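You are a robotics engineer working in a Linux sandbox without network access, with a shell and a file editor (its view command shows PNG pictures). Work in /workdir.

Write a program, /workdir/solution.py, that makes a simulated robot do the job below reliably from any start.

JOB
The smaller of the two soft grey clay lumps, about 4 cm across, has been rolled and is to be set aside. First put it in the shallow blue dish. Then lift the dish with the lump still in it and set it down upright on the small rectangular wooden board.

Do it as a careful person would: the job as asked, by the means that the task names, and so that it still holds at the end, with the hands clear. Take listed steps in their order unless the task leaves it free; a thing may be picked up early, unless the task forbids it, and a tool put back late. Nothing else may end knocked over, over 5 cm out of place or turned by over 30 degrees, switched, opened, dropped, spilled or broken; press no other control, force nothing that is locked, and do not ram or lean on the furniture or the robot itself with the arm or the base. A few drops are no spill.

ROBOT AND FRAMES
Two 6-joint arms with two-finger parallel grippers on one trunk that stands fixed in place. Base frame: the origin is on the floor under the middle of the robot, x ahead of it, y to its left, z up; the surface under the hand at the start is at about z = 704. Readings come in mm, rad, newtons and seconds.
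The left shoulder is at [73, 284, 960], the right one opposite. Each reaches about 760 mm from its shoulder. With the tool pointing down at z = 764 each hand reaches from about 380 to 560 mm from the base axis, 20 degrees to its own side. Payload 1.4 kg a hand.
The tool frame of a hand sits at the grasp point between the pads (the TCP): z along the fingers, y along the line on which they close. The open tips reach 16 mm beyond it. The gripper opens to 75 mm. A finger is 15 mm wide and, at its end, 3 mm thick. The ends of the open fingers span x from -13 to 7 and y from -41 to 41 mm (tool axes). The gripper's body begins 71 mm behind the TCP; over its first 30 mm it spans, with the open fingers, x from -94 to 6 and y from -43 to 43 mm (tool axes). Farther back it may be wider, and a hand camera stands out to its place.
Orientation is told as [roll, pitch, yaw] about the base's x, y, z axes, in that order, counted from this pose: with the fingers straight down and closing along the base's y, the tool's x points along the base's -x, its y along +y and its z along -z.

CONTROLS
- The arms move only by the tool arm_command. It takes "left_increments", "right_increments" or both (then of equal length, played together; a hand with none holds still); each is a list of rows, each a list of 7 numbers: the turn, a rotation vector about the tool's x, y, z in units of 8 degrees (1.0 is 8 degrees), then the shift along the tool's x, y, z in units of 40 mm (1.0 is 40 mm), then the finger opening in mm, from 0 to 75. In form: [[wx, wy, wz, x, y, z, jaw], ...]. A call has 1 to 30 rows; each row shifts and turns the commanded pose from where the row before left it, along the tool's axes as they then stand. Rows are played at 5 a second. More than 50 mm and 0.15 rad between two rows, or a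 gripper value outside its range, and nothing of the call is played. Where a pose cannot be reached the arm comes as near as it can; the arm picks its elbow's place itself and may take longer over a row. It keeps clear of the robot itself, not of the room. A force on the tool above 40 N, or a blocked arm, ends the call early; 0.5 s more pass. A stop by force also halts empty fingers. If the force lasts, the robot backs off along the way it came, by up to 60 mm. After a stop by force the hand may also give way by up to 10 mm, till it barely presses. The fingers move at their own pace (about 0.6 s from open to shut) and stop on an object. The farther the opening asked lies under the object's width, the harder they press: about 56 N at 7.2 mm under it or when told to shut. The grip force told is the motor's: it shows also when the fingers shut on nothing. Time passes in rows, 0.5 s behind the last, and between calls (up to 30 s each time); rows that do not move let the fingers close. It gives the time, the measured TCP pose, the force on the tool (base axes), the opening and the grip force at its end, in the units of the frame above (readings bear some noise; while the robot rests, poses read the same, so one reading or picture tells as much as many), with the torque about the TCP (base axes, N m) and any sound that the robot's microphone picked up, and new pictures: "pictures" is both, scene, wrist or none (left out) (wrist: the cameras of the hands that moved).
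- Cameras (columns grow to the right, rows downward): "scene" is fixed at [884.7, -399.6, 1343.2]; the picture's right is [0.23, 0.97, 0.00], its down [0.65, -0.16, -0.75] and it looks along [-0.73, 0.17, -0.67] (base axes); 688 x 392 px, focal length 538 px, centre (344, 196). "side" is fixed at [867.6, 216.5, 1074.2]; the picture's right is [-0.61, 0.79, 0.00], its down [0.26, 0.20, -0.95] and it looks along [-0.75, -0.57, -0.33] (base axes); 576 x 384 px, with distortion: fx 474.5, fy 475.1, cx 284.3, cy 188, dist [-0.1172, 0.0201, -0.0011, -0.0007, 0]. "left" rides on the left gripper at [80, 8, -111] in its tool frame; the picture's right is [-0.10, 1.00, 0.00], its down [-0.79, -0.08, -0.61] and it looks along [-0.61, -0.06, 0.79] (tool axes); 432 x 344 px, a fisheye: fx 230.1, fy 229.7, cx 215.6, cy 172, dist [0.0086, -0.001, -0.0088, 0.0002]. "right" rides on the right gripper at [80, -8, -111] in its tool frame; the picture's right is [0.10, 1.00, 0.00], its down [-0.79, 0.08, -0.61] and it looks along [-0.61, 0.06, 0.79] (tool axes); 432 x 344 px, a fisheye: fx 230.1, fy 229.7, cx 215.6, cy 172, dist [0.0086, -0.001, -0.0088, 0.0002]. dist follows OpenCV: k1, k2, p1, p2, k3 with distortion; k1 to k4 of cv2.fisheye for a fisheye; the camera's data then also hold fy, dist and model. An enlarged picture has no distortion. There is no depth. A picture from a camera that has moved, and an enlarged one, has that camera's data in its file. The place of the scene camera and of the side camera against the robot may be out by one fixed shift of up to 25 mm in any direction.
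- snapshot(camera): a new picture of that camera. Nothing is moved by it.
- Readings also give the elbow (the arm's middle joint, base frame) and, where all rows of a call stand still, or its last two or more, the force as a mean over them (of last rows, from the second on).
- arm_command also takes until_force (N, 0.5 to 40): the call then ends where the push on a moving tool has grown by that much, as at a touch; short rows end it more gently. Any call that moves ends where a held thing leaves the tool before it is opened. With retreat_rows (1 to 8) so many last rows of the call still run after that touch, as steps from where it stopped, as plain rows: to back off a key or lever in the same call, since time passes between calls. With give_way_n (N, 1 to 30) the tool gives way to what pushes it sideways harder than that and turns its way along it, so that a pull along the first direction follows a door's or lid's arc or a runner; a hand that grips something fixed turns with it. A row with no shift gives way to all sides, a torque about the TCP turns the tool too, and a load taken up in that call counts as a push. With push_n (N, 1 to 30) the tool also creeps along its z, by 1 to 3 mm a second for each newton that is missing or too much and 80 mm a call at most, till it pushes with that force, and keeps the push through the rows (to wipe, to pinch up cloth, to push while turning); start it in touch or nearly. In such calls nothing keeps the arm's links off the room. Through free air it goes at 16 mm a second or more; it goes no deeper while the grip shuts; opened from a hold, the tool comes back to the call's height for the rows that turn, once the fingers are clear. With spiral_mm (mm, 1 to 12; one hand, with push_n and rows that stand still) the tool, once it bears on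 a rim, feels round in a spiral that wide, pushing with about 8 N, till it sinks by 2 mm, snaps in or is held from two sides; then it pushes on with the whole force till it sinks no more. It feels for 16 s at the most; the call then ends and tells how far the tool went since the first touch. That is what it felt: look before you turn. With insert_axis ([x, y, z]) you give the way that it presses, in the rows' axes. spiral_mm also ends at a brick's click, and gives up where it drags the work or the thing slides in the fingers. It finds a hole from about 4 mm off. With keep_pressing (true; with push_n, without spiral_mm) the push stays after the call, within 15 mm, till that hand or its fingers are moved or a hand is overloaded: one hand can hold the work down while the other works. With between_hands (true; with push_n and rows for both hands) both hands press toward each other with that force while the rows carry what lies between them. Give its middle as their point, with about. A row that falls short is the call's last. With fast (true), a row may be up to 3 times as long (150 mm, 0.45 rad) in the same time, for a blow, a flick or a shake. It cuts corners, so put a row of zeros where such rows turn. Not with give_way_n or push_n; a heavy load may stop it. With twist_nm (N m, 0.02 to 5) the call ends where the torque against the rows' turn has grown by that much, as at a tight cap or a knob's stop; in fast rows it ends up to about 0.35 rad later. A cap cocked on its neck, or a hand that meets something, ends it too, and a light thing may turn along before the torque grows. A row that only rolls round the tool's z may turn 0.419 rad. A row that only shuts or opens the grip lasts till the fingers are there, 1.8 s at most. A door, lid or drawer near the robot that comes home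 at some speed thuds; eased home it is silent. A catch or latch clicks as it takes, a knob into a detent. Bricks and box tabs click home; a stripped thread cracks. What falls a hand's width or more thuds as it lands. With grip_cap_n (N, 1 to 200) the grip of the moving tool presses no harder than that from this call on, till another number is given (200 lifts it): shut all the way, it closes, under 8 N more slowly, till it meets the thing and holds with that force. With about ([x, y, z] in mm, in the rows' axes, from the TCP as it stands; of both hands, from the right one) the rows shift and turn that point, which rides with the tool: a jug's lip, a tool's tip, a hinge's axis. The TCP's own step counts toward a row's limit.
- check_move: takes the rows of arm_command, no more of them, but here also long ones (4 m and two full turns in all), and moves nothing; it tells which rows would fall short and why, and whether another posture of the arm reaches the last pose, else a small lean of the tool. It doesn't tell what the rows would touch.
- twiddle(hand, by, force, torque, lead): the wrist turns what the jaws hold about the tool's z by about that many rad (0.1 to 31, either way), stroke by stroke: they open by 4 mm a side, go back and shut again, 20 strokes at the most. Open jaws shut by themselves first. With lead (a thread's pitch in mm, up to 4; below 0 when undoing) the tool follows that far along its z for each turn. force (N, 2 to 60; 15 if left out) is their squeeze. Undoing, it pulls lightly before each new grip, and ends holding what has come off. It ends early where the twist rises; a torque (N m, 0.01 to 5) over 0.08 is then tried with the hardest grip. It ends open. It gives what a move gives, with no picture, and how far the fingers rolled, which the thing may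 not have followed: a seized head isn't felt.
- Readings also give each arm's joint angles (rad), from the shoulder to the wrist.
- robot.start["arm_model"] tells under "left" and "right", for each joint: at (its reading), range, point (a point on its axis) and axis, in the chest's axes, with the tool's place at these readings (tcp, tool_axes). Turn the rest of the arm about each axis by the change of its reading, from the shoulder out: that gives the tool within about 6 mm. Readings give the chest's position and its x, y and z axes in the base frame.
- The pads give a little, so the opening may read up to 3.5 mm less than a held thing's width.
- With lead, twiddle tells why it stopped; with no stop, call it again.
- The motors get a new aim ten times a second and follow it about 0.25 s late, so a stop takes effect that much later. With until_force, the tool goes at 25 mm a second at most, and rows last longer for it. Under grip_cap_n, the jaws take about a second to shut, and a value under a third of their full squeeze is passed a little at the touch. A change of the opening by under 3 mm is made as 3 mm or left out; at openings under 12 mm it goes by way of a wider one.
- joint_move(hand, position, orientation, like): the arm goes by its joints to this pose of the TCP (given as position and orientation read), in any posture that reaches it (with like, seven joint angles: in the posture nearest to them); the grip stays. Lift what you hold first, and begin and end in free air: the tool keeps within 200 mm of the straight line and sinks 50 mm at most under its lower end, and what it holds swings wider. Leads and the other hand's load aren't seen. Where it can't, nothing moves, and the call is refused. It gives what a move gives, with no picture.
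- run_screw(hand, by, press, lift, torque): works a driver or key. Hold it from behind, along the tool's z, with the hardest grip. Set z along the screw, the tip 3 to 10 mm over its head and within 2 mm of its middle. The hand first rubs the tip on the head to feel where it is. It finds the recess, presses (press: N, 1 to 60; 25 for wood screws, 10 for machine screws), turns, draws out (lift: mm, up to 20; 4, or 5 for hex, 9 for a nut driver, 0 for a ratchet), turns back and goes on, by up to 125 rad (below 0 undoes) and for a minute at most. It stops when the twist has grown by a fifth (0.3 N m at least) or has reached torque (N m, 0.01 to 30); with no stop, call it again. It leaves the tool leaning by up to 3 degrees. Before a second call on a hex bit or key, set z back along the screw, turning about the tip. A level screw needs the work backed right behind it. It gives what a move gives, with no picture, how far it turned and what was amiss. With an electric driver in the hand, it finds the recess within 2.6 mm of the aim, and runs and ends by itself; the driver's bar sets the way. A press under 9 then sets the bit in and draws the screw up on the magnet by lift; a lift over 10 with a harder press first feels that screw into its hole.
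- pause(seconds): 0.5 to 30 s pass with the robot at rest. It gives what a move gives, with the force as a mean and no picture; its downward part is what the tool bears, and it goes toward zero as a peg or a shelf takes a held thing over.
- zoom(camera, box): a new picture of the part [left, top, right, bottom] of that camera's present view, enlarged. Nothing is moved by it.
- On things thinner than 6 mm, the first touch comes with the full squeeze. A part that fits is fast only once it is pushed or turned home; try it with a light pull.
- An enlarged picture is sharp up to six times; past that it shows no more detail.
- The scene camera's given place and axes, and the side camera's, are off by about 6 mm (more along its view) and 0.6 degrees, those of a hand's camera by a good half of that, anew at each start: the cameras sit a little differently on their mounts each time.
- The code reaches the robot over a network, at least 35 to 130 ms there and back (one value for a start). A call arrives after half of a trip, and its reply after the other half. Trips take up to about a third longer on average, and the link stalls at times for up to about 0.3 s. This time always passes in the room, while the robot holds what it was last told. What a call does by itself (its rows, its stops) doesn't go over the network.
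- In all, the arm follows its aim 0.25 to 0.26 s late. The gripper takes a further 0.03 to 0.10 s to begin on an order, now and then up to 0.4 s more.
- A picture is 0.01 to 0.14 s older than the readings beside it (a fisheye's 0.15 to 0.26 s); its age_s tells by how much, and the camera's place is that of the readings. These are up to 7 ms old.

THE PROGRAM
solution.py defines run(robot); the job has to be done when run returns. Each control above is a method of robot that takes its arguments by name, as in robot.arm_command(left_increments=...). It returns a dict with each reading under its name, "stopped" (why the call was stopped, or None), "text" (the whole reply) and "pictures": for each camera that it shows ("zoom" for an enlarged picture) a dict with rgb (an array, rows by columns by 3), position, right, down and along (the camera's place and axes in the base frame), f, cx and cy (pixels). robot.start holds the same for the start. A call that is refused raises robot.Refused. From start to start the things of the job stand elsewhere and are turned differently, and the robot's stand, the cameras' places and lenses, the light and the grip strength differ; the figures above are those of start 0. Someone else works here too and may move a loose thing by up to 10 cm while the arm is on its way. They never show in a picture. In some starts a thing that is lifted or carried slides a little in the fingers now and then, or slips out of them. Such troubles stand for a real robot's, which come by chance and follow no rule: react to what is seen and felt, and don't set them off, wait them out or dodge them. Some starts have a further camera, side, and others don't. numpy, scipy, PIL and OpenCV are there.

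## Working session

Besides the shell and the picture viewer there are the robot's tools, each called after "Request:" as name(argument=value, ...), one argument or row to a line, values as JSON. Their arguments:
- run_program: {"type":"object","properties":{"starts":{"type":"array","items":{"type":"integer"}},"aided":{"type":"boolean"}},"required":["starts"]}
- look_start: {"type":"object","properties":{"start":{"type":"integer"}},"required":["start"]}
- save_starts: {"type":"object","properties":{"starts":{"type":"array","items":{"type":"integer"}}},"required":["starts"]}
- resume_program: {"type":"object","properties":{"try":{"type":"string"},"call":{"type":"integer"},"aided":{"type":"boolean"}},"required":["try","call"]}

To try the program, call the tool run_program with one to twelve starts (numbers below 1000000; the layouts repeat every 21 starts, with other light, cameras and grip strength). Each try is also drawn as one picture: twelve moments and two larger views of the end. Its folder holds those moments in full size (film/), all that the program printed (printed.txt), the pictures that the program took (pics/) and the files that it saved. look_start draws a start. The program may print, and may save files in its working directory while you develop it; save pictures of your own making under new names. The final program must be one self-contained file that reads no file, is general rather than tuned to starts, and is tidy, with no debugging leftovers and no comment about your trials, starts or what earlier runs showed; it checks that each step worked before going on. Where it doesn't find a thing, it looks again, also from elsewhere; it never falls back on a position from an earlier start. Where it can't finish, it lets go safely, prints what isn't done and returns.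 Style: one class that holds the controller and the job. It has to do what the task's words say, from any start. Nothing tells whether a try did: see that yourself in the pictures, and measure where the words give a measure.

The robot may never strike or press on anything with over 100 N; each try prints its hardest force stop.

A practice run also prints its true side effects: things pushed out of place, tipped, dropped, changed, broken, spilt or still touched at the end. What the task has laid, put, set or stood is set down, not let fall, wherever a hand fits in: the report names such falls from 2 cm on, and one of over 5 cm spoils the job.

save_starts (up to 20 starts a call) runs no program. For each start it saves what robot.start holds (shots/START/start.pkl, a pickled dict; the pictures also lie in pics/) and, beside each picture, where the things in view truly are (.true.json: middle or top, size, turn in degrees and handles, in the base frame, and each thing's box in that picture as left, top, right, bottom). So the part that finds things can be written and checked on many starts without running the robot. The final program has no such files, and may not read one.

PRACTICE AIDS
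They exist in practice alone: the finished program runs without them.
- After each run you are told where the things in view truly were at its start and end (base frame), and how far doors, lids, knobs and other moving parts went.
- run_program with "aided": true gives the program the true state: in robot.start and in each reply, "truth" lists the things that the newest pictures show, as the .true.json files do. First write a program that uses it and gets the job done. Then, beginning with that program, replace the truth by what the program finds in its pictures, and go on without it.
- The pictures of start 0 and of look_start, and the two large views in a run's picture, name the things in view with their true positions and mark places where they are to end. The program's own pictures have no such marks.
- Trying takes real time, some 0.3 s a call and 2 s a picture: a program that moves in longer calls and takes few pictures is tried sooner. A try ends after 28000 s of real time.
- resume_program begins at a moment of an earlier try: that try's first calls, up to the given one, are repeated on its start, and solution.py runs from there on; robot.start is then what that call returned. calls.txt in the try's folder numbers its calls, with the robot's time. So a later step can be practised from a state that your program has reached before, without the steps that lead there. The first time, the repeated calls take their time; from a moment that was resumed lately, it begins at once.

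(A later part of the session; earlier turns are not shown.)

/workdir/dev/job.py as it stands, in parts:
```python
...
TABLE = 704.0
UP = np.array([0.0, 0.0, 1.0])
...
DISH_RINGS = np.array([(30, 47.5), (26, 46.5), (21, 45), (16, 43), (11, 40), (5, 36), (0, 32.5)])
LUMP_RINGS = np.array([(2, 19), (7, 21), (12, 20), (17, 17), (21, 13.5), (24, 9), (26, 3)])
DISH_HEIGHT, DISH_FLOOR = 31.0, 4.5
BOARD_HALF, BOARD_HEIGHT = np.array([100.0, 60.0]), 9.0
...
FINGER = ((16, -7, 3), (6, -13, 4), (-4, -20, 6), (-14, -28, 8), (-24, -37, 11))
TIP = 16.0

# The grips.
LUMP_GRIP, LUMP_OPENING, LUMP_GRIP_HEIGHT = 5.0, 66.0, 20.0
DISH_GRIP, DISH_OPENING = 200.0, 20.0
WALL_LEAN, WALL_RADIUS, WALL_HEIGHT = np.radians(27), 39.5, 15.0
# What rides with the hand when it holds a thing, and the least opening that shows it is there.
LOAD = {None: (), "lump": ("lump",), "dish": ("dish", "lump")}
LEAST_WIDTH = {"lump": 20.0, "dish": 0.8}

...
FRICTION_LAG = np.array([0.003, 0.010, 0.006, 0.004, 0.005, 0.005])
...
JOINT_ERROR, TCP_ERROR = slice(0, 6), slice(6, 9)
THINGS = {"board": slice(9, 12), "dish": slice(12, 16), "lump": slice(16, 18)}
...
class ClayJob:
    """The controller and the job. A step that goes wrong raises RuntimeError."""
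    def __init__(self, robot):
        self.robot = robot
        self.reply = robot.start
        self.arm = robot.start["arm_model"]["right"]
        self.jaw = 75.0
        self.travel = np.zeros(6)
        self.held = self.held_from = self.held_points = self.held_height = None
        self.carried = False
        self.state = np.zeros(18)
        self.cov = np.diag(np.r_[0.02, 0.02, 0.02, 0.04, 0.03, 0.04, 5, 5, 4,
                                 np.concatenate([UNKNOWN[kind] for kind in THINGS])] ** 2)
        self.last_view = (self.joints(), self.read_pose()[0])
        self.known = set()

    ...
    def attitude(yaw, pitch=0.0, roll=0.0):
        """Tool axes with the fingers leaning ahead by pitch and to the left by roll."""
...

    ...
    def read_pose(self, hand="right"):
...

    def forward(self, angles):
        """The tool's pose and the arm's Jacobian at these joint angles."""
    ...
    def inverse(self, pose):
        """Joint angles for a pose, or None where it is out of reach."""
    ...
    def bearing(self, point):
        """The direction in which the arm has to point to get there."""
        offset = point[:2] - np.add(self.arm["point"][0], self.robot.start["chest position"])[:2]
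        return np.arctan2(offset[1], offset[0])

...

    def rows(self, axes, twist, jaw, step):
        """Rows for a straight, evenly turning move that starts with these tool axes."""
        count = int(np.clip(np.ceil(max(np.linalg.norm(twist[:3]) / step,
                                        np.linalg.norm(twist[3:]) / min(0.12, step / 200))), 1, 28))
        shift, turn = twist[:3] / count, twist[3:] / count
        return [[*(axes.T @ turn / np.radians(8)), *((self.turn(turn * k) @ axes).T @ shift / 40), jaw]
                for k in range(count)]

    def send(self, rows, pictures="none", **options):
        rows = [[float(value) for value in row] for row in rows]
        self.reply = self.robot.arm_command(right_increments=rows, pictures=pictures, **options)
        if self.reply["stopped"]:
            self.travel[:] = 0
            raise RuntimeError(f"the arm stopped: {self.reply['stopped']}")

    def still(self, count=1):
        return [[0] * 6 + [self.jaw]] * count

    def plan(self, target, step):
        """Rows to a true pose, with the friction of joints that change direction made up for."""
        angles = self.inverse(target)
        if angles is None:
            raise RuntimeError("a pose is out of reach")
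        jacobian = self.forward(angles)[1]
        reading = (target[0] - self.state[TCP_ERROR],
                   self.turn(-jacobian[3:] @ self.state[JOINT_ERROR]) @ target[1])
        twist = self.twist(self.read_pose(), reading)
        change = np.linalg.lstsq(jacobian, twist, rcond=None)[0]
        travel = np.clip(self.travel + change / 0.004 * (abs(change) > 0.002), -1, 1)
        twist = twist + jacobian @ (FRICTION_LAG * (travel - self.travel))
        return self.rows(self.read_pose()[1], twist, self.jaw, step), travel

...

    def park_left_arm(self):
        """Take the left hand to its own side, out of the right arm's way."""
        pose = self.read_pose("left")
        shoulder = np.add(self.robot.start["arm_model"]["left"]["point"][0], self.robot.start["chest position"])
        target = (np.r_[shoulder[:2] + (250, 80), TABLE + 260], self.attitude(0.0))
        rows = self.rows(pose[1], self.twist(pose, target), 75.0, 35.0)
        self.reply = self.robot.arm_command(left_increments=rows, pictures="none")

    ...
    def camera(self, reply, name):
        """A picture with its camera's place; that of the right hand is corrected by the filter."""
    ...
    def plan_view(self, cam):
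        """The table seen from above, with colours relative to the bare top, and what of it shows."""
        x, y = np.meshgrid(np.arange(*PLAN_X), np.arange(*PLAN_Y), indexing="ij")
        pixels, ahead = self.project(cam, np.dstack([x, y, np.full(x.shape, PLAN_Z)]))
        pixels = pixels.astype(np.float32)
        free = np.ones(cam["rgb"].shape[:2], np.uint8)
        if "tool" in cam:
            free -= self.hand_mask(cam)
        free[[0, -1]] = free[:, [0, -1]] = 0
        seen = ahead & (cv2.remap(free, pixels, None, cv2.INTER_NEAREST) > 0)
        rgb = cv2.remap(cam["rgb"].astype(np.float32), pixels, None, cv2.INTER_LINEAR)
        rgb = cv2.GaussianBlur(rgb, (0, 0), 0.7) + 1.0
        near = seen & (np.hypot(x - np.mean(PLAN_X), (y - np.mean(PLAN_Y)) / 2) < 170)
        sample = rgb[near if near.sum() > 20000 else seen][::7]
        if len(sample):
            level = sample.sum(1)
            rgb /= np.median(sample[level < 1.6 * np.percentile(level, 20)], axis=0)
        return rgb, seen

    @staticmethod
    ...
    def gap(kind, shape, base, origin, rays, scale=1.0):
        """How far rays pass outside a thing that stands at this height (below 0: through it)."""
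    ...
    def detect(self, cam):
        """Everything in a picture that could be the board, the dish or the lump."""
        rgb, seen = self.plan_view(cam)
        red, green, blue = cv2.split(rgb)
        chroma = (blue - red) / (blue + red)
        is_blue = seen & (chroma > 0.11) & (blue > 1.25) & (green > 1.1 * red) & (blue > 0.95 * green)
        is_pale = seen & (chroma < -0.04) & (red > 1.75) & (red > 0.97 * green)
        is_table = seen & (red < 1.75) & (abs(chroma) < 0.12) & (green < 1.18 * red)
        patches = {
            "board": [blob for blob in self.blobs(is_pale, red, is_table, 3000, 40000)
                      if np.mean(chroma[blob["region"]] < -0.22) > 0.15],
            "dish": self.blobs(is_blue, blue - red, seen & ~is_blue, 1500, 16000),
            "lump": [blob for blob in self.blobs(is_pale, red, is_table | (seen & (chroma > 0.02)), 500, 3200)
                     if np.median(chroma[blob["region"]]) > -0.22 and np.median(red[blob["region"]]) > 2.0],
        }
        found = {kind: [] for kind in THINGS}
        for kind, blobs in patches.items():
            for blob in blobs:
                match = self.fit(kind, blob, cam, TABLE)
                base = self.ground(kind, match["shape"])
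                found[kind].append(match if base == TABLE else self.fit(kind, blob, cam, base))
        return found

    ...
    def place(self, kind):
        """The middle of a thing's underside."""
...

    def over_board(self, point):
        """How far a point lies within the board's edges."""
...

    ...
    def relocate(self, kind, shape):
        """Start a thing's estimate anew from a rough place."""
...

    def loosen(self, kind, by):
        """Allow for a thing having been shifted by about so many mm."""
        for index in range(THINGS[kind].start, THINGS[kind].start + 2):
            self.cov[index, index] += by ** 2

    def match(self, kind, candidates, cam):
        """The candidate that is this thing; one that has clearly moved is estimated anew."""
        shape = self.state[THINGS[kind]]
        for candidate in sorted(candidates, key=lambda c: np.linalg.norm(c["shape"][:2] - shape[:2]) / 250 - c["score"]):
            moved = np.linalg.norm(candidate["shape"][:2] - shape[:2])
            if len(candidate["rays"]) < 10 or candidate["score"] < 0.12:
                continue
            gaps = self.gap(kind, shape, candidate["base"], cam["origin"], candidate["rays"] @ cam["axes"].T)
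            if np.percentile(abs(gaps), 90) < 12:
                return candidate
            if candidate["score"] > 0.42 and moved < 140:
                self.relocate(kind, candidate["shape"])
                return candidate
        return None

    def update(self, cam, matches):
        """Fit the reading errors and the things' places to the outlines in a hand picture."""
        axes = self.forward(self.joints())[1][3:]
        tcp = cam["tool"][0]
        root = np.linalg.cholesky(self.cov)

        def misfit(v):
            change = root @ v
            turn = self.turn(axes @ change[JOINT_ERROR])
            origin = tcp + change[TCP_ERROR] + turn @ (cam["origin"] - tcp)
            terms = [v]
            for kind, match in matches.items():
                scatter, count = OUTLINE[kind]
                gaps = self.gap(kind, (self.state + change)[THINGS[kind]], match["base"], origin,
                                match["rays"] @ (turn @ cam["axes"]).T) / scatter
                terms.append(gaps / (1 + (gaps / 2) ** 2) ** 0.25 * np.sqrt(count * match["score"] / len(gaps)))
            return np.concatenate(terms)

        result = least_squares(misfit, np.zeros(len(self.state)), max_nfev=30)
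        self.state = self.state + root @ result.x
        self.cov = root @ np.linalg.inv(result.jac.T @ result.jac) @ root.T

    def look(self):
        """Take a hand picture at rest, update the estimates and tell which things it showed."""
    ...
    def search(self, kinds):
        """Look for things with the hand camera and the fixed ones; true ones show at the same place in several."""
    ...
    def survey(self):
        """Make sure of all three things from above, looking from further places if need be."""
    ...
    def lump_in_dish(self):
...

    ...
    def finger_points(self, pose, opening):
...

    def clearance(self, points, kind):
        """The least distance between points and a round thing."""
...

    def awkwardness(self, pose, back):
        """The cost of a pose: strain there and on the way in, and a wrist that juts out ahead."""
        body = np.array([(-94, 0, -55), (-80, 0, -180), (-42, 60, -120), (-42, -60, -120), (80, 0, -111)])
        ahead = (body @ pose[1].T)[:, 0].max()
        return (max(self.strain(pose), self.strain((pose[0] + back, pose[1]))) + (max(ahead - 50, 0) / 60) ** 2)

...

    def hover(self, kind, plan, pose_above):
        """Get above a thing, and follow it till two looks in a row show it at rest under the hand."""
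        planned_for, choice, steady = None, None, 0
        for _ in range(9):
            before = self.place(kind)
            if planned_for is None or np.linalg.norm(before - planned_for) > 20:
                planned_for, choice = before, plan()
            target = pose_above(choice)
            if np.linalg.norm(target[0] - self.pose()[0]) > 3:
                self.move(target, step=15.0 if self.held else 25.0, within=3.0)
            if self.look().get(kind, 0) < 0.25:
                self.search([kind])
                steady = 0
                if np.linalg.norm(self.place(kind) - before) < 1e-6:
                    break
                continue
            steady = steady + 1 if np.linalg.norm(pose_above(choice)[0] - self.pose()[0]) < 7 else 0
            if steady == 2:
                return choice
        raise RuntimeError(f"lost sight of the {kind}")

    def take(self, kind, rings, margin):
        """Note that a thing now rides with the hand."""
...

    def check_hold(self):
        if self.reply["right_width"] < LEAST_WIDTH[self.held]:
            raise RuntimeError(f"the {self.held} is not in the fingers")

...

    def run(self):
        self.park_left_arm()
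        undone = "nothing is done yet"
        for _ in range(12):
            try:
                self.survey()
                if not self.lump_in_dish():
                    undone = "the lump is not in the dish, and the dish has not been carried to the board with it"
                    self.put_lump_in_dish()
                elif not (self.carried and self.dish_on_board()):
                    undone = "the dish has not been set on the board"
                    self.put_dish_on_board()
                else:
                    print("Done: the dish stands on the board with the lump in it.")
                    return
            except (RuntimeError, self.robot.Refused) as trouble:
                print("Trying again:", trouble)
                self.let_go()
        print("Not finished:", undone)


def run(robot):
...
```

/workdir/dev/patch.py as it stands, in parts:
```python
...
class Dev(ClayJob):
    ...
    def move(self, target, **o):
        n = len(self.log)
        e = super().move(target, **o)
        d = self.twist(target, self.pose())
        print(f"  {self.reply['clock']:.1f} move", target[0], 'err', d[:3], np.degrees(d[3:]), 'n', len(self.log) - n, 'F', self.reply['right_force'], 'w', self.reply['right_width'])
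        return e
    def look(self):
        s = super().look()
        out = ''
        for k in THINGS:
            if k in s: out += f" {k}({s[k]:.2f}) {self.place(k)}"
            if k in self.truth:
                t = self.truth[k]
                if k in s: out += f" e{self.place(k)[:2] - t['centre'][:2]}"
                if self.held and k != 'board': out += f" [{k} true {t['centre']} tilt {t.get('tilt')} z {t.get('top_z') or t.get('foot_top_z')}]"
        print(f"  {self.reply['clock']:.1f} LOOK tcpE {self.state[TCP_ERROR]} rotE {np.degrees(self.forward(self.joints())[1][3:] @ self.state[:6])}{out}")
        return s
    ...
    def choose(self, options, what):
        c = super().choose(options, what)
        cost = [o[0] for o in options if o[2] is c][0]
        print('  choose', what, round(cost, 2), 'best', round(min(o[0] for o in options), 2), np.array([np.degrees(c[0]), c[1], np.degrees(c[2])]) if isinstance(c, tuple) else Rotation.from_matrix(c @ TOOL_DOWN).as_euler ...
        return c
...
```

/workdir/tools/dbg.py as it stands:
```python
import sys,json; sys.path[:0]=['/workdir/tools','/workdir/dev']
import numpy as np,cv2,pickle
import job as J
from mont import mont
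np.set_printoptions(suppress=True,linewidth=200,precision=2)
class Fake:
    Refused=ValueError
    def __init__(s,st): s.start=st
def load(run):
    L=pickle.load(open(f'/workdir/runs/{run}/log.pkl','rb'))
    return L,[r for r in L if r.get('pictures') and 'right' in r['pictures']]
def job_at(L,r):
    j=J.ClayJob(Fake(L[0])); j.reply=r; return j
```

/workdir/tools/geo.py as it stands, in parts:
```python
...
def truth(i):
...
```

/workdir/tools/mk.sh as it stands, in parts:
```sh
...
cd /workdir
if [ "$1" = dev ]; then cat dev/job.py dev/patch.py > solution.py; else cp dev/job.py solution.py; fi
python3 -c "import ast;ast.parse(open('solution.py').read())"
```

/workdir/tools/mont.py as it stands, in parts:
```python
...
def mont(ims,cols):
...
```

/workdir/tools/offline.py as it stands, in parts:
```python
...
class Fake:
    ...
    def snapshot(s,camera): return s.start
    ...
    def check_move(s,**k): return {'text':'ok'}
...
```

View /workdir/view/a.png

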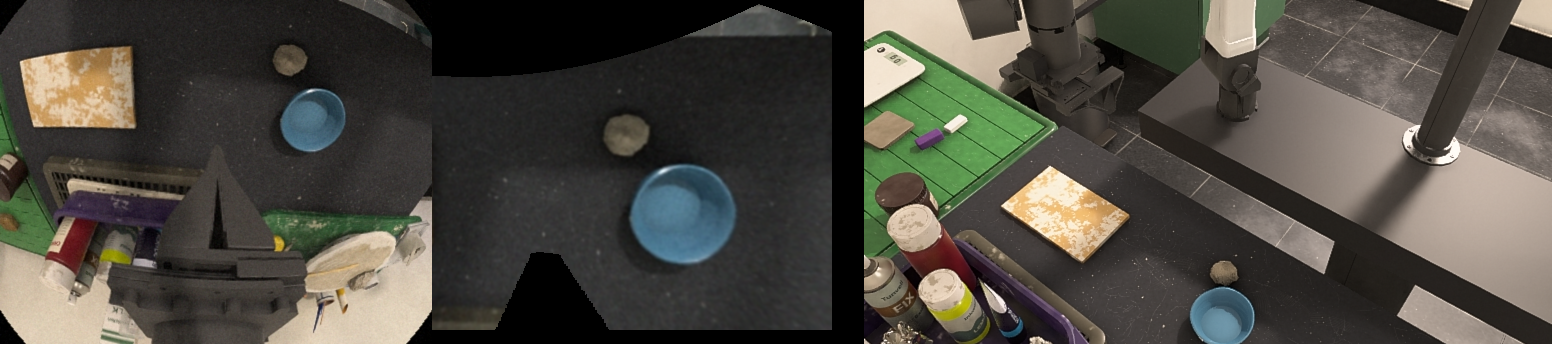

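```bash
cd /workdir && python3 - <<'E'
s=open('dev/job.py').read()
def rep(a,b,n=1):
    global s
    assert s.count(a)==n,(s.count(a),a)
    s=s.replace(a,b)
def between(a,b,new):
    global s
    i=s.index(a); j=s.index(b,i)
    s=s[:i]+new+s[j:]

rep("np.radians(27), 39.5, 15.0","np.radians(20), 39.5, 15.0")
rep("""LEAST_WIDTH = {"lump": 20.0, "dish": 0.8}""","""HOLD_WIDTH = {"lump": (20.0, 52.0), "dish": (0.8, 12.0)}""")
rep("and the least opening that shows it is there.","and the openings that show it is there.")
rep("""TIP = 16.0
""","""TIP = 16.0
# The outermost points of the hand and of its camera, in tool axes.
HAND = np.array([(-94, 0, -55), (-80, 0, -180), (-42, 60, -120), (-42, -60, -120), (110, -8, -135)])
""")
rep("""        self.carried = False
        self.state""","""        self.carried = False
        self.favoured_turn = 0.0
        self.state""")
rep("""        self.jaw = 75.0
        self.travel""","""        self.shoulder = np.add(self.arm["point"][0], robot.start["chest position"])
        self.jaw = 75.0
        self.travel""")
rep("""        offset = point[:2] - np.add(self.arm["point"][0], self.robot.start["chest position"])[:2]
        return np.arctan2(offset[1], offset[0])""","""        return np.arctan2(point[1] - self.shoulder[1], point[0] - self.shoulder[0])""")

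between("    def rows(self","    def send(",'''    def rows(self, axes, twist, jaw, step, most=28):
        """Rows for a straight, evenly turning move that starts with these tool axes."""
        count = int(np.clip(np.ceil(max(np.linalg.norm(twist[:3]) / step,
                                        np.linalg.norm(twist[3:]) / min(0.12, step / 200))), 1, most))
        shift, turn = twist[:3] / count, twist[3:] / count
        return [np.r_[axes.T @ turn / np.radians(8), (self.turn(turn * k) @ axes).T @ shift / 40, jaw].tolist()
                for k in range(count)]

''')
rep("""        rows = [[float(value) for value in row] for row in rows]
""","")
between("    def plan(self, target","    def park_left_arm",'''    def as_read(self, target):
        """What the arm will read at a true pose, and its Jacobian there."""
        angles = self.inverse(target)
        if angles is None:
            raise RuntimeError("a pose is out of reach")
        jacobian = self.forward(angles)[1]
        turn = self.turn(-jacobian[3:] @ self.state[JOINT_ERROR])
        return (target[0] - self.state[TCP_ERROR], turn @ target[1]), jacobian

    def head_for(self, target, step):
        """One straight move to a true pose, with the friction of joints that change direction made up for."""
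        reading, jacobian = self.as_read(target)
        twist = self.twist(self.read_pose(), reading)
        change = np.linalg.lstsq(jacobian, twist, rcond=None)[0]
        travel = np.clip(self.travel + change / 0.004 * (abs(change) > 0.002), -1, 1)
        twist = twist + jacobian @ (FRICTION_LAG * (travel - self.travel))
        self.travel = travel
        self.send(self.rows(self.read_pose()[1], twist, self.jaw, step) + self.still())

    def move(self, target, step=30.0, within=6.0, tries=3):
        """Go to a true pose and make up for what the soft joints leave undone."""
        for _ in range(tries):
            self.head_for(target, step)
            error = self.twist(self.pose(), target)
            if np.linalg.norm(error[:3]) < within and np.linalg.norm(error[3:]) < 0.03:
                return
        if np.linalg.norm(error[:3]) > within + 9:
            raise RuntimeError("the hand did not get where it should")

    def shift(self, offset, **options):
        position, axes = self.pose()
        self.move((position + offset, axes), **options)

    def in_reach(self, way):
        """Whether the arm can go through these poses, and a little beyond the last, without meeting the robot."""
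        start, rows = self.read_pose(), []
        way = [*way, (way[-1][0] + (-10, 0, -10), way[-1][1])]
        for pose in way:
            if self.inverse(pose) is None:
                return False
            end = self.as_read(pose)[0]
            rows += self.rows(start[1], self.twist(start, end), self.jaw, 25.0, most=30 // len(way))
            start = end
        return "fall short" not in self.robot.check_move(right_increments=rows)["text"]

    def grip(self, opening, force=None):
        self.jaw = float(np.clip(opening, 0, 75))
        if force is None:
            self.send(self.still(3))
        else:
            self.send(self.still(9), grip_cap_n=force)
        return self.reply["right_width"]

    def lower_until_it_rests(self, target):
        """Sink in short steps till the hand no longer follows; target is the pose where that is expected."""
        position, axes = target
        if self.pose()[0][2] > position[2] + 12:
            self.move((position + UP * 10, axes), step=10.0, within=3.0, tries=1)
        lag = 0.0
        for _ in range(14):
            height = self.pose()[0][2]
            self.head_for((np.r_[position[:2], height - 4], axes), 4.0)
            if "out of reach" in self.reply["text"]:
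                raise RuntimeError("the arm cannot go down here")
            lag = max(0.0, 0.85 * lag + 4 - (height - self.pose()[0][2]))
            if lag > 5:
                self.send(self.rows(self.read_pose()[1], np.r_[UP * lag, 0, 0, 0], self.jaw, 10.0))
                return
        raise RuntimeError("the hand met nothing on its way down")

''')

rep("""            rgb /= np.median(sample[level < 1.6 * np.percentile(level, 20)], axis=0)
        return rgb, seen""","""            rgb /= np.median(sample[level < 1.6 * np.percentile(level, 20)], axis=0)
        shade = cv2.medianBlur(np.uint8(100 * np.where(seen, np.clip(rgb[..., 1], 0.35, 1), 1)), 81)
        return rgb / cv2.GaussianBlur(np.float32(shade) / 100, (0, 0), 8)[..., None], seen""")
rep("with colours relative to the bare top, and what of it shows.","with colours relative to the bare top and shadows lifted, and what of it shows.")

between("    def loosen(","    def update(",'''    def match(self, kind, candidates, cam):
        """The candidate that is this thing; one that has clearly moved is estimated anew."""
        shape = self.state[THINGS[kind]]
        candidates = [c for c in candidates if len(c["rays"]) >= 10 and c["score"] > 0.12]
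        candidates.sort(key=lambda c: np.linalg.norm(c["shape"][:2] - shape[:2]) / 250 - c["score"])
        for candidate in candidates:
            gaps = self.gap(kind, shape, candidate["base"], cam["origin"], candidate["rays"] @ cam["axes"].T)
            if np.percentile(abs(gaps), 90) < 12:
                return candidate
        for candidate in candidates:
            if candidate["score"] > 0.42 and np.linalg.norm(candidate["shape"][:2] - shape[:2]) < 140:
                self.relocate(kind, candidate["shape"])
                return candidate
        return None

''')

between("    def awkwardness(","    def hover(",'''    def awkwardness(self, way):
        """The cost of poses: strain, a hand that comes near the robot's body, or one that juts out ahead."""
        position, axes = way[-1]
        ahead = (HAND @ axes.T)[:, 0]
        near = self.shoulder[0] + 125 - (position[0] + ahead.min())
        return max(map(self.strain, way)) + (max(near, 0) / 20) ** 2 + (max(ahead.max() - 50, 0) / 60) ** 2

    def choose(self, options, what):
        """The cheapest choice of (cost, way, choice) whose way the arm can take."""
        for cost, way, choice in sorted(options, key=lambda option: option[0])[:40]:
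            if cost < np.inf and self.in_reach(way):
                return choice
        raise RuntimeError(f"cannot reach the {what}")

    def plan_lump_grip(self):
        """Tool axes for taking the lump with the fingers clear of dish and board."""
        position = self.place("lump") + UP * LUMP_GRIP_HEIGHT
        options = []
        for turn, pitch in itertools.product(np.radians(range(-100, 101, 20)), np.radians((0, 15, 28))):
            axes = self.attitude(self.bearing(position) + turn, pitch)
            way = [(position + UP * 50, axes), (position, axes)]
            points = np.vstack([self.finger_points(way[-1], opening) for opening in (LUMP_OPENING, 38)])
            room = self.clearance(points, "dish")
            if self.place("lump")[2] == TABLE:
                room = min(room, min(-self.over_board(point) for point in points[points[:, 2] < TABLE + 16]))
            cost = (self.awkwardness(way) + (max(16 - room, 0) / 6) ** 2
                    + 0.5 * (turn - self.favoured_turn) ** 2 + 4 * (pitch - np.radians(15)) ** 2)
            options.append((cost, way, axes))
        return self.choose(options, "lump")

    def plan_lump_release(self, axes):
        """The turn of the hand that takes the held lump into the dish with the least tilt."""
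        position = self.place("dish") + UP * (DISH_FLOOR + LUMP_GRIP_HEIGHT)
        bearing = self.bearing(position)
        outward = np.array([np.sin(bearing), -np.cos(bearing), 0.0])
        yaw = np.arctan2(-axes[0, 1], axes[1, 1])
        options = []
        for turn, tilt in itertools.product(np.radians(range(-90, 91, 30)), np.radians((-15, 0, 10, 20, 30))):
            turned = self.turn(outward * tilt) @ self.turn(UP * (bearing + turn - yaw)) @ axes
            way = [(position + UP * 40, turned), (position, turned)]
            options.append((self.awkwardness(way) + 0.5 * turn ** 2 + 12 * tilt ** 2, way, turned))
        return self.choose(options, "dish")

    def wall_grip(self, centre, yaw, side, pitch, back=0.0):
        """The pose that pinches the wall of a dish standing there, or one drawn back along that wall."""
        outward = side * np.array([np.sin(yaw), -np.cos(yaw), 0.0])
        axes = self.attitude(yaw, pitch, side * WALL_LEAN)
        tips = centre + outward * (WALL_RADIUS + back * np.sin(WALL_LEAN)) + UP * (WALL_HEIGHT + back * np.cos(WALL_LEAN))
        return tips - TIP * axes[:, 2], axes

    def plan_wall_grip(self):
        """Where to pinch the dish: clear of the lump, and in easy reach here and on the board."""
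        dish, board = self.place("dish"), self.place("board") + UP * BOARD_HEIGHT
        turns = np.radians(range(-90, 91, 15))
        options = []
        for side, pitch in itertools.product((-1, 1), np.radians((0, 15, 30))):
            arrivals = np.array([self.awkwardness([self.wall_grip(board, self.bearing(board) + turn, side, pitch)])
                                 for turn in turns])
            for turn in turns:
                choice = (self.bearing(dish) + turn, side, pitch)
                way = [self.wall_grip(dish, *choice, back) for back in (42, 0)]
                room = self.clearance(self.finger_points(way[-1], DISH_OPENING), "lump")
                cost = (self.awkwardness(way) + np.min(arrivals + 0.3 * (turns - turn) ** 2) + (max(8 - room, 0) / 5) ** 2
                        + 0.3 * (turn - self.favoured_turn) ** 2 + 4 * (pitch - np.radians(15)) ** 2)
                options.append((cost, way, choice))
        return self.choose(options, "dish")

    def plan_dish_release(self, here, yaw, side, pitch):
        """The yaw of the hand with which to set the held dish on the board."""
        board = self.place("board") + UP * BOARD_HEIGHT
        options = []
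        for turn in np.radians(range(-90, 91, 15)):
            end = self.bearing(board) + turn
            way = [self.wall_grip(np.r_[board[:2], here[2]], end, side, pitch), self.wall_grip(board, end, side, pitch)]
            options.append((self.awkwardness(way) + 0.3 * (turn - yaw + self.bearing(here)) ** 2, way, end))
        return self.choose(options, "board")

''')

between("    def check_hold(","    def run(self)",'''    def holding(self):
        least, most = HOLD_WIDTH[self.held]
        return least < self.reply["right_width"] < most

    def check_hold(self):
        if not self.holding():
            raise RuntimeError(f"the {self.held} is not in the fingers")

    # ---------------------------------------------------------------- the job

    def put_lump_in_dish(self):
        self.carried = False
        axes = self.pick_up_lump()
        over_rim = DISH_HEIGHT + 11 + self.held_height
        self.move((np.r_[self.pose()[0][:2], self.place("dish")[2] + over_rim], axes), step=8.0, within=4.0)
        self.check_hold()
        axes = self.hover("dish", lambda: self.plan_lump_release(axes),
                          lambda turned: (self.place("dish") + UP * over_rim, turned))
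        self.check_hold()
        self.lower_until_it_rests((self.place("dish") + UP * (DISH_FLOOR + self.held_height), axes))
        self.release(10.0, UP)

    def pick_up_lump(self):
        """Straddle the lump, feel for the table, and take the lump lightly with the tips just off it."""
        self.jaw = LUMP_OPENING
        axes = self.hover("lump", self.plan_lump_grip,
                          lambda axes: (self.place("lump") + UP * (LUMP_GRIP_HEIGHT + 50), axes))
        self.move((self.place("lump") + UP * (LUMP_GRIP_HEIGHT + 18), axes), step=10.0, within=3.0)
        self.look()
        if np.linalg.norm((self.place("lump") - self.pose()[0])[:2]) > 9:
            raise RuntimeError("the lump has moved")
        touch = self.place("lump") - UP * self.finger_points((np.zeros(3), axes), LUMP_OPENING)[:, 2].min()
        self.lower_until_it_rests((touch, axes))
        if self.pose()[0][2] > touch[2] + 13:
            raise RuntimeError("the fingers came down on something")
        for _ in range(2):
            self.move((np.r_[touch[:2], self.pose()[0][2] + 4], axes), step=4.0, within=2.0)
            if self.grip(0, LUMP_GRIP) < HOLD_WIDTH["lump"][1]:
                break
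        self.take("lump", LUMP_RINGS, 6.0)
        self.check_hold()
        return axes

    def put_dish_on_board(self):
        yaw, side, pitch = self.pick_up_dish()
        here = np.r_[self.place("dish")[:2], TABLE + BOARD_HEIGHT + 26]
        self.move(self.wall_grip(here, yaw, side, pitch), step=6.0, within=4.0)
        planned_for, end_yaw, steady = None, yaw, 0
        for _ in range(16):
            self.check_hold()
            way = np.r_[self.place("board")[:2] - here[:2], 0.0]
            if self.look().get("board", 0) < 0.25 and np.linalg.norm(way) < 110:
                self.search(["board"])
            way = np.r_[self.place("board")[:2] - here[:2], 0.0]
            distance = np.linalg.norm(way)
            steady = steady + 1 if distance < 6 else 0
            if steady == 2:
                break
            if distance < 6:
                continue
            if planned_for is None or np.linalg.norm(self.place("board") - planned_for) > 20:
                planned_for, end_yaw = self.place("board"), self.plan_dish_release(here, yaw, side, pitch)
            share = min(1.0, 110 / distance)
            here, yaw = here + way * share, yaw + (end_yaw - yaw) * share
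            self.move(self.wall_grip(here, yaw, side, pitch), step=12.0, within=5.0, tries=2)
        else:
            raise RuntimeError("the board does not stay under the dish")
        here[2] = TABLE + BOARD_HEIGHT
        self.lower_until_it_rests(self.wall_grip(here, yaw, side, pitch))
        self.check_hold()
        self.carried = True
        self.release(DISH_OPENING - 4, self.wall_grip(here, yaw, side, pitch, 1)[0] - self.wall_grip(here, yaw, side, pitch)[0])

    def pick_up_dish(self):
        """Slide the fingers down both sides of the dish's wall and pinch it."""
        self.jaw = DISH_OPENING
        choice = self.hover("dish", self.plan_wall_grip, lambda choice: self.wall_grip(self.place("dish"), *choice, 42))
        self.move(self.wall_grip(self.place("dish"), *choice, 22), step=8.0, within=2.5)
        before = self.place("dish")
        self.look()
        if np.linalg.norm(self.place("dish") - before) > 9 or not self.lump_in_dish():
            raise RuntimeError("the dish or the lump has moved")
        self.move(self.wall_grip(self.place("dish"), *choice), step=6.0, within=2.5)
        self.grip(0, DISH_GRIP)
        self.take("dish", DISH_RINGS, 6.0)
        self.check_hold()
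        return choice

    def release(self, wider, out):
        """Open a little, note where the load was left, and draw the fingers out."""
        position, axes = self.pose()
        left_at = position + axes @ self.held_from
        for kind in LOAD[self.held]:
            self.relocate(kind, left_at[:2])
        self.held = None
        self.grip(self.reply["right_width"] + wider)
        self.shift(out * 35, step=8.0, tries=2)
        self.shift(UP * 25, tries=1)

    def let_go(self):
        """After a mishap: set down whatever is still held and get the hand up and clear."""
        for attempt in range(3):
            try:
                self.send(self.still())
                if attempt:
                    self.shift((25.0, 0.0, 10.0), step=8.0)
                if self.held and self.holding():
                    position, axes = self.pose()
                    ground = self.ground(self.held, position + axes @ self.held_from)
                    self.lower_until_it_rests((np.r_[position[:2], ground + self.held_height], axes))
                if self.held:
                    self.release(16.0, UP)
                elif self.pose()[0][2] < TABLE + 80:
                    self.shift(UP * 50, step=10.0, tries=2)
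                return
            except (RuntimeError, self.robot.Refused) as trouble:
                print("While letting go:", trouble)

''')
rep("""        for _ in range(12):
            try:
                self.survey()""","""        turns = itertools.cycle(np.radians((35, -35, 0)))
        for _ in range(12):
            try:
                self.survey()""")
rep("""                self.let_go()
        print""","""                self.let_go()
                self.favoured_turn = next(turns)
        print""")
open('dev/job.py','w').write(s)

p=open('dev/patch.py').read()
p=p.replace("""        e = super().move(target, **o)
""","""        super().move(target, **o)
""").replace("""        return e
""","""    def lower_until_it_rests(self, target):
        n = len(self.log); super().lower_until_it_rests(target)
        print(f"  {self.reply['clock']:.1f} REST off expected", self.pose()[0] - target[0], 'z', np.array([r['right_position'][2] for r in self.log[n:]]), 'Fz', [r['right_force'][2] for r in self.log[n:]])
""")
p=p.replace("if isinstance(c, tuple) else Rotation","if isinstance(c, tuple) else round(np.degrees(c)) if np.ndim(c) == 0 else Rotation")
p=p.replace(""" z {t.get('top_z') or t.get('foot_top_z')}]""","]")
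open('dev/patch.py','w').write(p)
E
cat > tools/vreg.py <<'E'
"""vision regression: every wrist picture in logs + start pictures"""
import sys,glob; sys.path[:0]=['/workdir/tools']
from dbg import *
from geo import start,truth
from multiprocessing import Pool
N={'lump':'small clay lump','dish':'blue pinch pot','board':'small ware board'}
def one(i):
    st=start(i);T=truth(i);out=[]
    j=J.ClayJob(Fake(st))
    for name in ('right','scene','side'):
        if name not in st['pictures']: continue
        f=j.detect(j.camera(st,name))
        for k in N:
            c=np.array(T[N[k]]['centre'][:2])
            tr=[x['score'] for x in f[k] if np.linalg.norm(x['shape'][:2]-c)<62]
            fa=[(round(x['score'],2),x['shape'][:2].round().tolist()) for x in f[k] if np.linalg.norm(x['shape'][:2]-c)>=62 and x['score']>0.4]
            out.append((i,name,k,max(tr,default=0),fa))
    return out
if __name__=='__main__':
    R=sum(Pool(8).map(one,range(40)),[])
    for k in N:
        for name in ('right','scene','side'):
            s=np.array([r[3] for r in R if r[1]==name and r[2]==k]); print(k,name,'n',len(s),'pct',np.percentile(s,[0,10,25,50]).round(2),'low',[r[0] for r in R if r[1]==name and r[2]==k and r[3]<0.5][:14])
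        print('  false',[(r[0],r[1],*x) for r in R if r[2]==k for x in r[4]])
E
nproc; python3 tools/vreg.py 2>&1 | sed 's/np.float64//g'
```

```text
2
lump right n 40 pct [0.71 0.83 0.86 0.97] low []
lump scene n 40 pct [0.57 0.68 0.71 0.76] low []
lump side n 40 pct [0.   0.62 0.67 0.72] low [5, 18, 36]
  false [(0, 'side', (0.41), [663.0, -338.0]), (0, 'side', (0.47), [544.0, -342.0]), (1, 'side', (0.45), [546.0, -286.0]), (3, 'side', (0.65), [571.0, -289.0]), (4, 'right', (0.55), [699.0, -260.0]), (4, 'scene', (0.52), [618.0, -253.0]), (5, 'side', (0.51), [618.0, -325.0]), (5, 'side', (0.52), [503.0, -323.0]), (6, 'right', (0.45), [649.0, -236.0]), (6, 'scene', (0.42), [585.0, -237.0]), (7, 'scene', (0.71), [530.0, -289.0]), (7, 'side', (0.56), [604.0, -361.0]), (8, 'scene', (0.73), [567.0, -271.0]), (9, 'scene', (0.8), [532.0, -326.0]), (12, 'scene', (0.62), [592.0, -184.0]), (12, 'side', (0.56), [575.0, -274.0]), (13, 'side', (0.44), [547.0, -376.0]), (14, 'scene', (0.49), [642.0, -196.0]), (15, 'scene', (0.57), [540.0, -256.0]), (15, 'side', (0.42), [470.0, -416.0]), (17, 'right', (0.68), [618.0, -204.0]), (17, 'scene', (0.47), [561.0, -153.0]), (18, 'scene', (0.55), [529.0, -319.0]), (19, 'right', (0.45), [682.0, -248.0]), (20, 'scene', (0.54), [617.0, -215.0]), (20, 'scene', (0.41), [565.0, -260.0]), (21, 'scene', (0.67), [569.0, -279.0]), (22, 'right', (0.53), [681.0, -176.0]), (23, 'scene', (0.66), [572.0, -349.0]), (24, 'side', (0.48), [540.0, -307.0]), (26, 'scene', (0.43), [679.0, -185.0]), (27, 'scene', (0.47), [608.0, -168.0]), (29, 'scene', (0.78), [589.0, -284.0]), (30, 'scene', (0.58), [552.0, -266.0]), (31, 'side', (0.46), [598.0, -332.0]), (32, 'scene', (0.68), [556.0, -212.0]), (33, 'scene', (0.63), [588.0, -256.0]), (34, 'side', (0.43), [681.0, -461.0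]), (34, 'side', (0.57), [556.0, -452.0]), (35, 'side', (0.42), [661.0, -413.0]), (35, 'side', (0.5), [538.0, -403.0]), (36, 'side', (0.54), [608.0, -124.0]), (38, 'side', (0.63), [559.0, -253.0]), (39, 'right', (0.43), [590.0, -279.0]), (39, 'scene', (0.83), [536.0, -340.0])]
dish right n 40 pct [0.   0.53 0.62 0.85] low [23, 25, 34]
dish scene n 40 pct [0.61 0.67 0.76 0.86] low []
dish side n 40 pct [0.51 0.56 0.59 0.74] low []
  false []
board right n 40 pct [0.32 0.76 0.81 0.89] low [25]
board scene n 40 pct [0.   0.23 0.52 0.76] low [0, 1, 2, 3, 4, 10, 17, 18, 20, 34]
board side n 40 pct [0.13 0.54 0.59 0.65] low [7, 17, 18, 38]
  false []
```

```bash
cd /workdir && python3 - <<'E'
s=open('dev/job.py').read()
a="""        is_table = seen & (red < 1.75) & (abs(chroma) < 0.12) & (green < 1.18 * red)
"""
b="""        is_table = seen & (red < 1.75) & (abs(chroma) < 0.12) & (abs(green / red - 1.02) < 0.16)
        is_bluish = seen & (chroma > 0.02) & (green > red)
"""
assert a in s; s=s.replace(a,b)
a="is_table | (seen & (chroma > 0.02))"
assert a in s; s=s.replace(a,"is_table | is_bluish")
open('dev/job.py','w').write(s)
E
python3 tools/vreg.py 2>&1 | sed 's/np.float64//g'
```

```text
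lump right n 40 pct [0.71 0.83 0.86 0.97] low []
lump scene n 40 pct [0.57 0.68 0.71 0.76] low []
lump side n 40 pct [0.   0.62 0.67 0.72] low [5, 18, 36]
  false [(8, 'scene', (0.44), [568.0, -271.0]), (9, 'scene', (0.58), [532.0, -326.0]), (12, 'scene', (0.49), [591.0, -184.0]), (18, 'scene', (0.44), [528.0, -320.0]), (28, 'side', (0.4), [612.0, -394.0]), (29, 'scene', (0.55), [589.0, -284.0])]
dish right n 40 pct [0.   0.53 0.62 0.85] low [23, 25, 34]
dish scene n 40 pct [0.61 0.67 0.76 0.86] low []
dish side n 40 pct [0.51 0.56 0.59 0.74] low []
  false []
board right n 40 pct [0.32 0.76 0.81 0.89] low [25]
board scene n 40 pct [0.   0.23 0.52 0.76] low [0, 1, 2, 3, 4, 10, 17, 18, 20, 34]
board side n 40 pct [0.13 0.49 0.56 0.65] low [7, 17, 18, 21, 38]
  false []
```

```bash
cd /workdir
cat dev/job.py > solution.py && cat >> solution.py <<'E'

np.set_printoptions(suppress=True, linewidth=200, precision=1)
def run(robot):
    global WALL_LEAN, WALL_HEIGHT, WALL_RADIUS
    job = ClayJob(robot); job.park_left_arm(); job.survey(); job.put_lump_in_dish(); job.survey()
    def tr():
        T = {t['name']: t for t in robot.snapshot(camera='right')['truth']}
        d = T['blue pinch pot']; return np.array(d['centre']), d['tilt']
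    for h in (13., 19.):
        for lean in (10, 16, 22, 28):
            WALL_LEAN, WALL_HEIGHT, WALL_RADIUS = np.radians(lean), h, 39.5 + (h - 15) * 0.45
            try:
                c0, _ = tr()
                choice = job.pick_up_dish(); w1 = job.reply['right_width']; c1, t1 = tr(); z1 = job.pose()[0][2]
                here = job.place('dish')
                job.move(job.wall_grip(here + UP * 30, *choice), step=6.0, within=3.0); c2, t2 = tr()
                print(f'h {h} lean {lean} side {choice[1]} pitch {np.degrees(choice[2]):.0f}: pinched w {w1} tilt {t1} d', c1 - c0, f'lifted w {job.reply["right_width"]} tilt {t2} centre rise - hand rise {c2[2] - c0[2] - (job.pose()[0][2] - z1):.1f}')
                job.lower_until_it_rests(job.wall_grip(here, *choice))
                job.release(16, job.wall_grip(here, *choice, 1)[0] - job.wall_grip(here, *choice)[0])
            except RuntimeError as e:
                print('trouble', e); job.let_go(); job.survey()
E
```

```text
(no output)
```

Request:
run_program(
  starts=[0,18,2],
  aided=true,
)

```text
start 0: the program ran to its end; ended at 292 s after 232 calls; force stops 0; side effects: none; picture: runs/008_start0/film.png
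truly, at the start (base frame, mm): small clay lump middle [315.0, -131.0, 714.0]; blue pinch pot middle [436.0, -92.0, 720.0], turned 146.0 degrees; small ware board middle [375.0, -435.0, 708.0], turned -90.0 degrees; crimson paint cap middle [590.0, -443.0, 894.0], turned -90.0 degrees; crimson paint bottle middle [590.0, -443.0, 821.0], turned -90.0 degrees; blue paint tube middle [590.0, -306.0, 813.0], turned -98.0 degrees; neon yellow paint cap middle [622.0, -367.0, 854.0], turned -90.0 degrees; neon yellow paint bottle middle [622.0, -367.0, 800.0], turned -90.0 degrees; blue tube's cap middle [590.0, -306.0, 752.0], turned -98.0 degrees; white tissue ball middle [595.0, -242.0, 770.0], turned -90.0 degrees; fixative spray button middle [662.0, -444.0, 902.0], slid to -0.0 (shut 0.0, open 3.0); fixative spray middle [662.0, -444.0, 814.0], turned -98.0 degrees; brown jar lid middle [534.0, -643.0, 772.0], turned -90.0 degrees; dark purple paint cap middle [685.0, -280.0, 845.0], turned -90.0 degrees; purple paint caddy middle [664.0, -311.0, 768.0], turned -90.0 degrees; cream slotted lid middle [658.0, -353.0, 732.0], turned -95.0 degrees
truly, at the end (base frame, mm): small clay lump middle [410.0, -93.0, 720.0]; blue pinch pot middle [413.0, -100.0, 720.0], turned 99.0 degrees; small ware board middle [375.0, -435.0, 708.0], turned -90.0 degrees; blue paint tube middle [590.0, -306.0, 813.0], turned -98.0 degrees; white tissue ball middle [595.0, -242.0, 770.0], turned -90.0 degrees; blue tube's cap middle [590.0, -306.0, 752.0], turned -98.0 degrees; neon yellow paint cap middle [622.0, -367.0, 854.0], turned -90.0 degrees; crimson paint cap middle [590.0, -443.0, 894.0], turned -90.0 degrees; neon yellow paint bottle middle [622.0, -367.0, 800.0], turned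 -90.0 degrees; crimson paint bottle middle [590.0, -443.0, 821.0], turned -90.0 degrees; black pastel box middle [648.0, -213.0, 770.0], turned -78.0 degrees; dark purple paint cap middle [685.0, -280.0, 845.0], turned -90.0 degrees; purple paint caddy middle [664.0, -311.0, 768.0], turned -90.0 degrees; lime pencil middle [665.0, -160.0, 803.0], turned 0.0 degrees; dark purple paint bottle middle [685.0, -280.0, 794.0], turned -90.0 degrees; glue cap middle [698.0, -218.0, 825.0], turned -90.0 degrees
truly, parts that move: fixative spray button slides from 0 (shut) to 3 (open) mm: -0 at the start, -0 to -0 on the way, -0 at the end
h 13.0 lean 10 side -1 pitch 15: pinched w 5.3 tilt 3 d [ 3. -4.  1.] lifted w 5.0 tilt 6 centre rise - hand rise -2.6
h 13.0 lean 16 side -1 pitch 15: pinched w 4.8 tilt 1 d [-4. -4.  0.] lifted w 3.6 tilt 1 centre rise - hand rise -3.3
h 13.0 lean 22 side -1 pitch 15: pinched w 3.8 tilt 4 d [-1.  1.  2.] lifted w 3.8 tilt 3 centre rise - hand rise -0.5
h 13.0 lean 28 side -1 pitch 15: pinched w 3.8 tilt 11 d [-3.  1.  5.] lifted w 3.8 tilt 10 centre rise - hand rise 3.9
h 19.0 lean 10 side -1 pitch 15: pinched w 3.4 tilt 1 d [-8. -6.  0.] lifted w 3.1 tilt 6 centre rise - hand rise -4.9
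h 19.0 lean 16 side -1 pitch 15: pinched w 2.9 tilt 2 d [-3. -2.  0.] lifted w 2.9 tilt 1 centre rise - hand rise -1.6
h 19.0 lean 22 side -1 pitch 15: pinched w 2.9 tilt 6 d [-2.  1.  3.] lifted w 2.9 tilt 6 centre rise - hand rise 1.6
trouble the arm stopped: stopped in row 8 (right hand): the held thing left the tool; the commanded pose is now the measured one

start 18: the program ran to its end; ended at 255 s after 223 calls; force stops 0; side effects: none; picture: runs/008_start18/film.png
truly, at the start (base frame, mm): small clay lump middle [265.0, -181.0, 714.0]; blue pinch pot middle [340.0, -133.0, 720.0], turned 39.0 degrees; small ware board middle [325.0, -484.0, 708.0], turned -90.0 degrees; crimson paint cap middle [540.0, -493.0, 894.0], turned -90.0 degrees; crimson paint bottle middle [540.0, -493.0, 821.0], turned -90.0 degrees; neon yellow paint cap middle [572.0, -417.0, 854.0], turned -90.0 degrees; blue paint tube middle [540.0, -356.0, 813.0], turned -98.0 degrees; neon yellow paint bottle middle [572.0, -417.0, 800.0], turned -90.0 degrees; blue tube's cap middle [540.0, -356.0, 752.0], turned -98.0 degrees; fixative spray button middle [612.0, -494.0, 902.0], slid to -0.0 (shut 0.0, open 3.0); white tissue ball middle [545.0, -292.0, 770.0], turned -90.0 degrees; fixative spray middle [612.0, -494.0, 814.0], turned -98.0 degrees; dark purple paint cap middle [635.0, -330.0, 845.0], turned -90.0 degrees; brown jar lid middle [484.0, -693.0, 772.0], turned -90.0 degrees; purple paint caddy middle [614.0, -361.0, 768.0], turned -90.0 degrees; cream slotted lid middle [608.0, -403.0, 732.0], turned -95.0 degrees
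truly, at the end (base frame, mm): small clay lump middle [349.0, -128.0, 720.0]; blue pinch pot middle [349.0, -133.0, 720.0], turned 32.0 degrees; small ware board middle [325.0, -484.0, 708.0], turned -90.0 degrees; white tissue ball middle [545.0, -292.0, 770.0], turned -90.0 degrees; lime pencil middle [615.0, -210.0, 803.0], turned 0.0 degrees; round yellow sponge middle [640.0, -128.0, 728.0]; black pastel box middle [598.0, -263.0, 770.0], turned -78.0 degrees; dry clay scrap middle [610.0, 341.0, 777.0], turned 135.0 degrees; dry clay scrap middle [610.0, 323.0, 773.0], turned -155.0 degrees; blue paint tube middle [540.0, -356.0, 813.0], turned -98.0 degrees; blue tube's cap middle [540.0, -356.0, 752.0], turned -98.0 degrees; dry clay scrap middle [633.0, 351.0, 777.0], turned 108.0 degrees; dry clay scrap middle [618.0, 315.0, 762.0], turned -148.0 degrees; dry clay scrap middle [625.0, 305.0, 772.0], turned -115.0 degrees; flat wooden stick middle [651.0, 329.0, 788.0], turned 22.0 degrees; dry clay scrap middle [639.0, 302.0, 778.0], turned -14.0 degrees
truly, parts that move: fixative spray button slides from 0 (shut) to 3 (open) mm: -0 at the start, -0 to -0 on the way, -0 at the end
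h 13.0 lean 10 side 1 pitch 15: pinched w 4.6 tilt 3 d [-2.  5.  1.] lifted w 4.4 tilt 8 centre rise - hand rise -3.1
h 13.0 lean 16 side -1 pitch 15: pinched w 4.2 tilt 1 d [0. 0. 0.] lifted w 4.0 tilt 4 centre rise - hand rise -2.2
h 13.0 lean 22 side -1 pitch 15: pinched w 6.2 tilt 6 d [0. 1. 2.] lifted w 6.2 tilt 6 centre rise - hand rise 2.3
h 13.0 lean 28 side -1 pitch 15: pinched w 4.4 tilt 12 d [-1.  1.  5.] lifted w 4.4 tilt 12 centre rise - hand rise 5.3
h 19.0 lean 10 side -1 pitch 15: pinched w 3.5 tilt 1 d [1. 1. 0.] lifted w 3.1 tilt 7 centre rise - hand rise -3.8
h 19.0 lean 16 side -1 pitch 15: pinched w 3.1 tilt 0 d [0. 0. 0.] lifted w 3.1 tilt 1 centre rise - hand rise -0.7
h 19.0 lean 22 side -1 pitch 15: pinched w 3.1 tilt 6 d [-1.  1.  3.] lifted w 3.1 tilt 6 centre rise - hand rise 1.6
h 19.0 lean 28 side -1 pitch 15: pinched w 5.3 tilt 14 d [-1.  1.  6.] lifted w 5.3 tilt 14 centre rise - hand rise 5.9

start 2: the program ran to its end; ended at 257 s after 225 calls; force stops 0; side effects: none; picture: runs/008_start2/film.png
truly, at the start (base frame, mm): small clay lump middle [315.0, -181.0, 714.0]; blue pinch pot middle [497.0, -61.0, 720.0], turned 122.0 degrees; small ware board middle [375.0, -384.0, 708.0], turned -90.0 degrees; blue paint tube middle [590.0, -356.0, 813.0], turned -98.0 degrees; crimson paint cap middle [590.0, -493.0, 894.0], turned -90.0 degrees; neon yellow paint cap middle [622.0, -417.0, 854.0], turned -90.0 degrees; white tissue ball middle [595.0, -292.0, 770.0], turned -90.0 degrees; blue tube's cap middle [590.0, -356.0, 752.0], turned -98.0 degrees; crimson paint bottle middle [590.0, -493.0, 821.0], turned -90.0 degrees; neon yellow paint bottle middle [622.0, -417.0, 800.0], turned -90.0 degrees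; dark purple paint cap middle [685.0, -330.0, 845.0], turned -90.0 degrees; black pastel box middle [648.0, -263.0, 770.0], turned -78.0 degrees; fixative spray button middle [662.0, -494.0, 902.0], slid to -0.0 (shut 0.0, open 3.0); purple paint caddy middle [664.0, -361.0, 768.0], turned -90.0 degrees; dark purple paint bottle middle [685.0, -330.0, 794.0], turned -90.0 degrees; fixative spray middle [662.0, -494.0, 814.0], turned -98.0 degrees
truly, at the end (base frame, mm): small clay lump middle [503.0, -58.0, 727.0]; blue pinch pot middle [495.0, -70.0, 720.0], turned 97.0 degrees; small ware board middle [375.0, -384.0, 708.0], turned -90.0 degrees; white tissue ball middle [595.0, -292.0, 770.0], turned -90.0 degrees; blue paint tube middle [590.0, -356.0, 813.0], turned -98.0 degrees; blue tube's cap middle [590.0, -356.0, 752.0], turned -98.0 degrees; black pastel box middle [648.0, -263.0, 770.0], turned -78.0 degrees; lime pencil middle [665.0, -210.0, 803.0], turned 0.0 degrees; neon yellow paint cap middle [622.0, -417.0, 854.0], turned -90.0 degrees; dark purple paint cap middle [685.0, -330.0, 845.0], turned -90.0 degrees; neon yellow paint bottle middle [622.0, -417.0, 800.0], turned -90.0 degrees; dark purple paint bottle middle [685.0, -330.0, 794.0], turned -90.0 degrees; purple paint caddy middle [664.0, -361.0, 768.0], turned -90.0 degrees; crimson paint cap middle [590.0, -493.0, 894.0], turned -90.0 degrees; crimson paint bottle middle [590.0, -493.0, 821.0], turned -90.0 degrees; round yellow sponge middle [690.0, -128.0, 728.0]
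truly, parts that move: fixative spray button slides from 0 (shut) to 3 (open) mm: -0 at the start, -0 to -0 on the way, -0 at the end; turntable plate turns from 0 (shut) to 360 (open) degrees: -0 at the start, -0 to -0 on the way, -0 at the end
h 13.0 lean 10 side 1 pitch 15: pinched w 6.1 tilt 6 d [-1.  2.  3.] lifted w 5.8 tilt 9 centre rise - hand rise -2.3
h 13.0 lean 16 side -1 pitch 15: pinched w 7.1 tilt 1 d [1. 0. 0.] lifted w 6.8 tilt 3 centre rise - hand rise -3.2
h 13.0 lean 22 side -1 pitch 15: pinched w 5.1 tilt 3 d [-2. -1.  1.] lifted w 5.1 tilt 3 centre rise - hand rise -0.7
h 13.0 lean 28 side -1 pitch 15: pinched w 5.4 tilt 10 d [-3.  0.  4.] lifted w 5.4 tilt 9 centre rise - hand rise 2.0
h 19.0 lean 10 side -1 pitch 15: pinched w 5.1 tilt 3 d [ 2. -4.  1.] lifted w 5.1 tilt 4 centre rise - hand rise -2.1
h 19.0 lean 16 side -1 pitch 15: pinched w 3.7 tilt 1 d [-3. -1.  0.] lifted w 3.4 tilt 1 centre rise - hand rise -2.8
trouble the dish or the lump has moved
trouble the dish or the lump has moved
```

```bash
cd /workdir && python3 - <<'E'
import glob,cv2,sys
sys.path[:0]=['tools']
from mont import mont
f=sorted(glob.glob('runs/008_start2/pics/*_right.png'))
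print(len(f))
cv2.imwrite('view/a.png',mont([cv2.imread(x) for x in f[-18::3]],3))
E
```

```text
60
```

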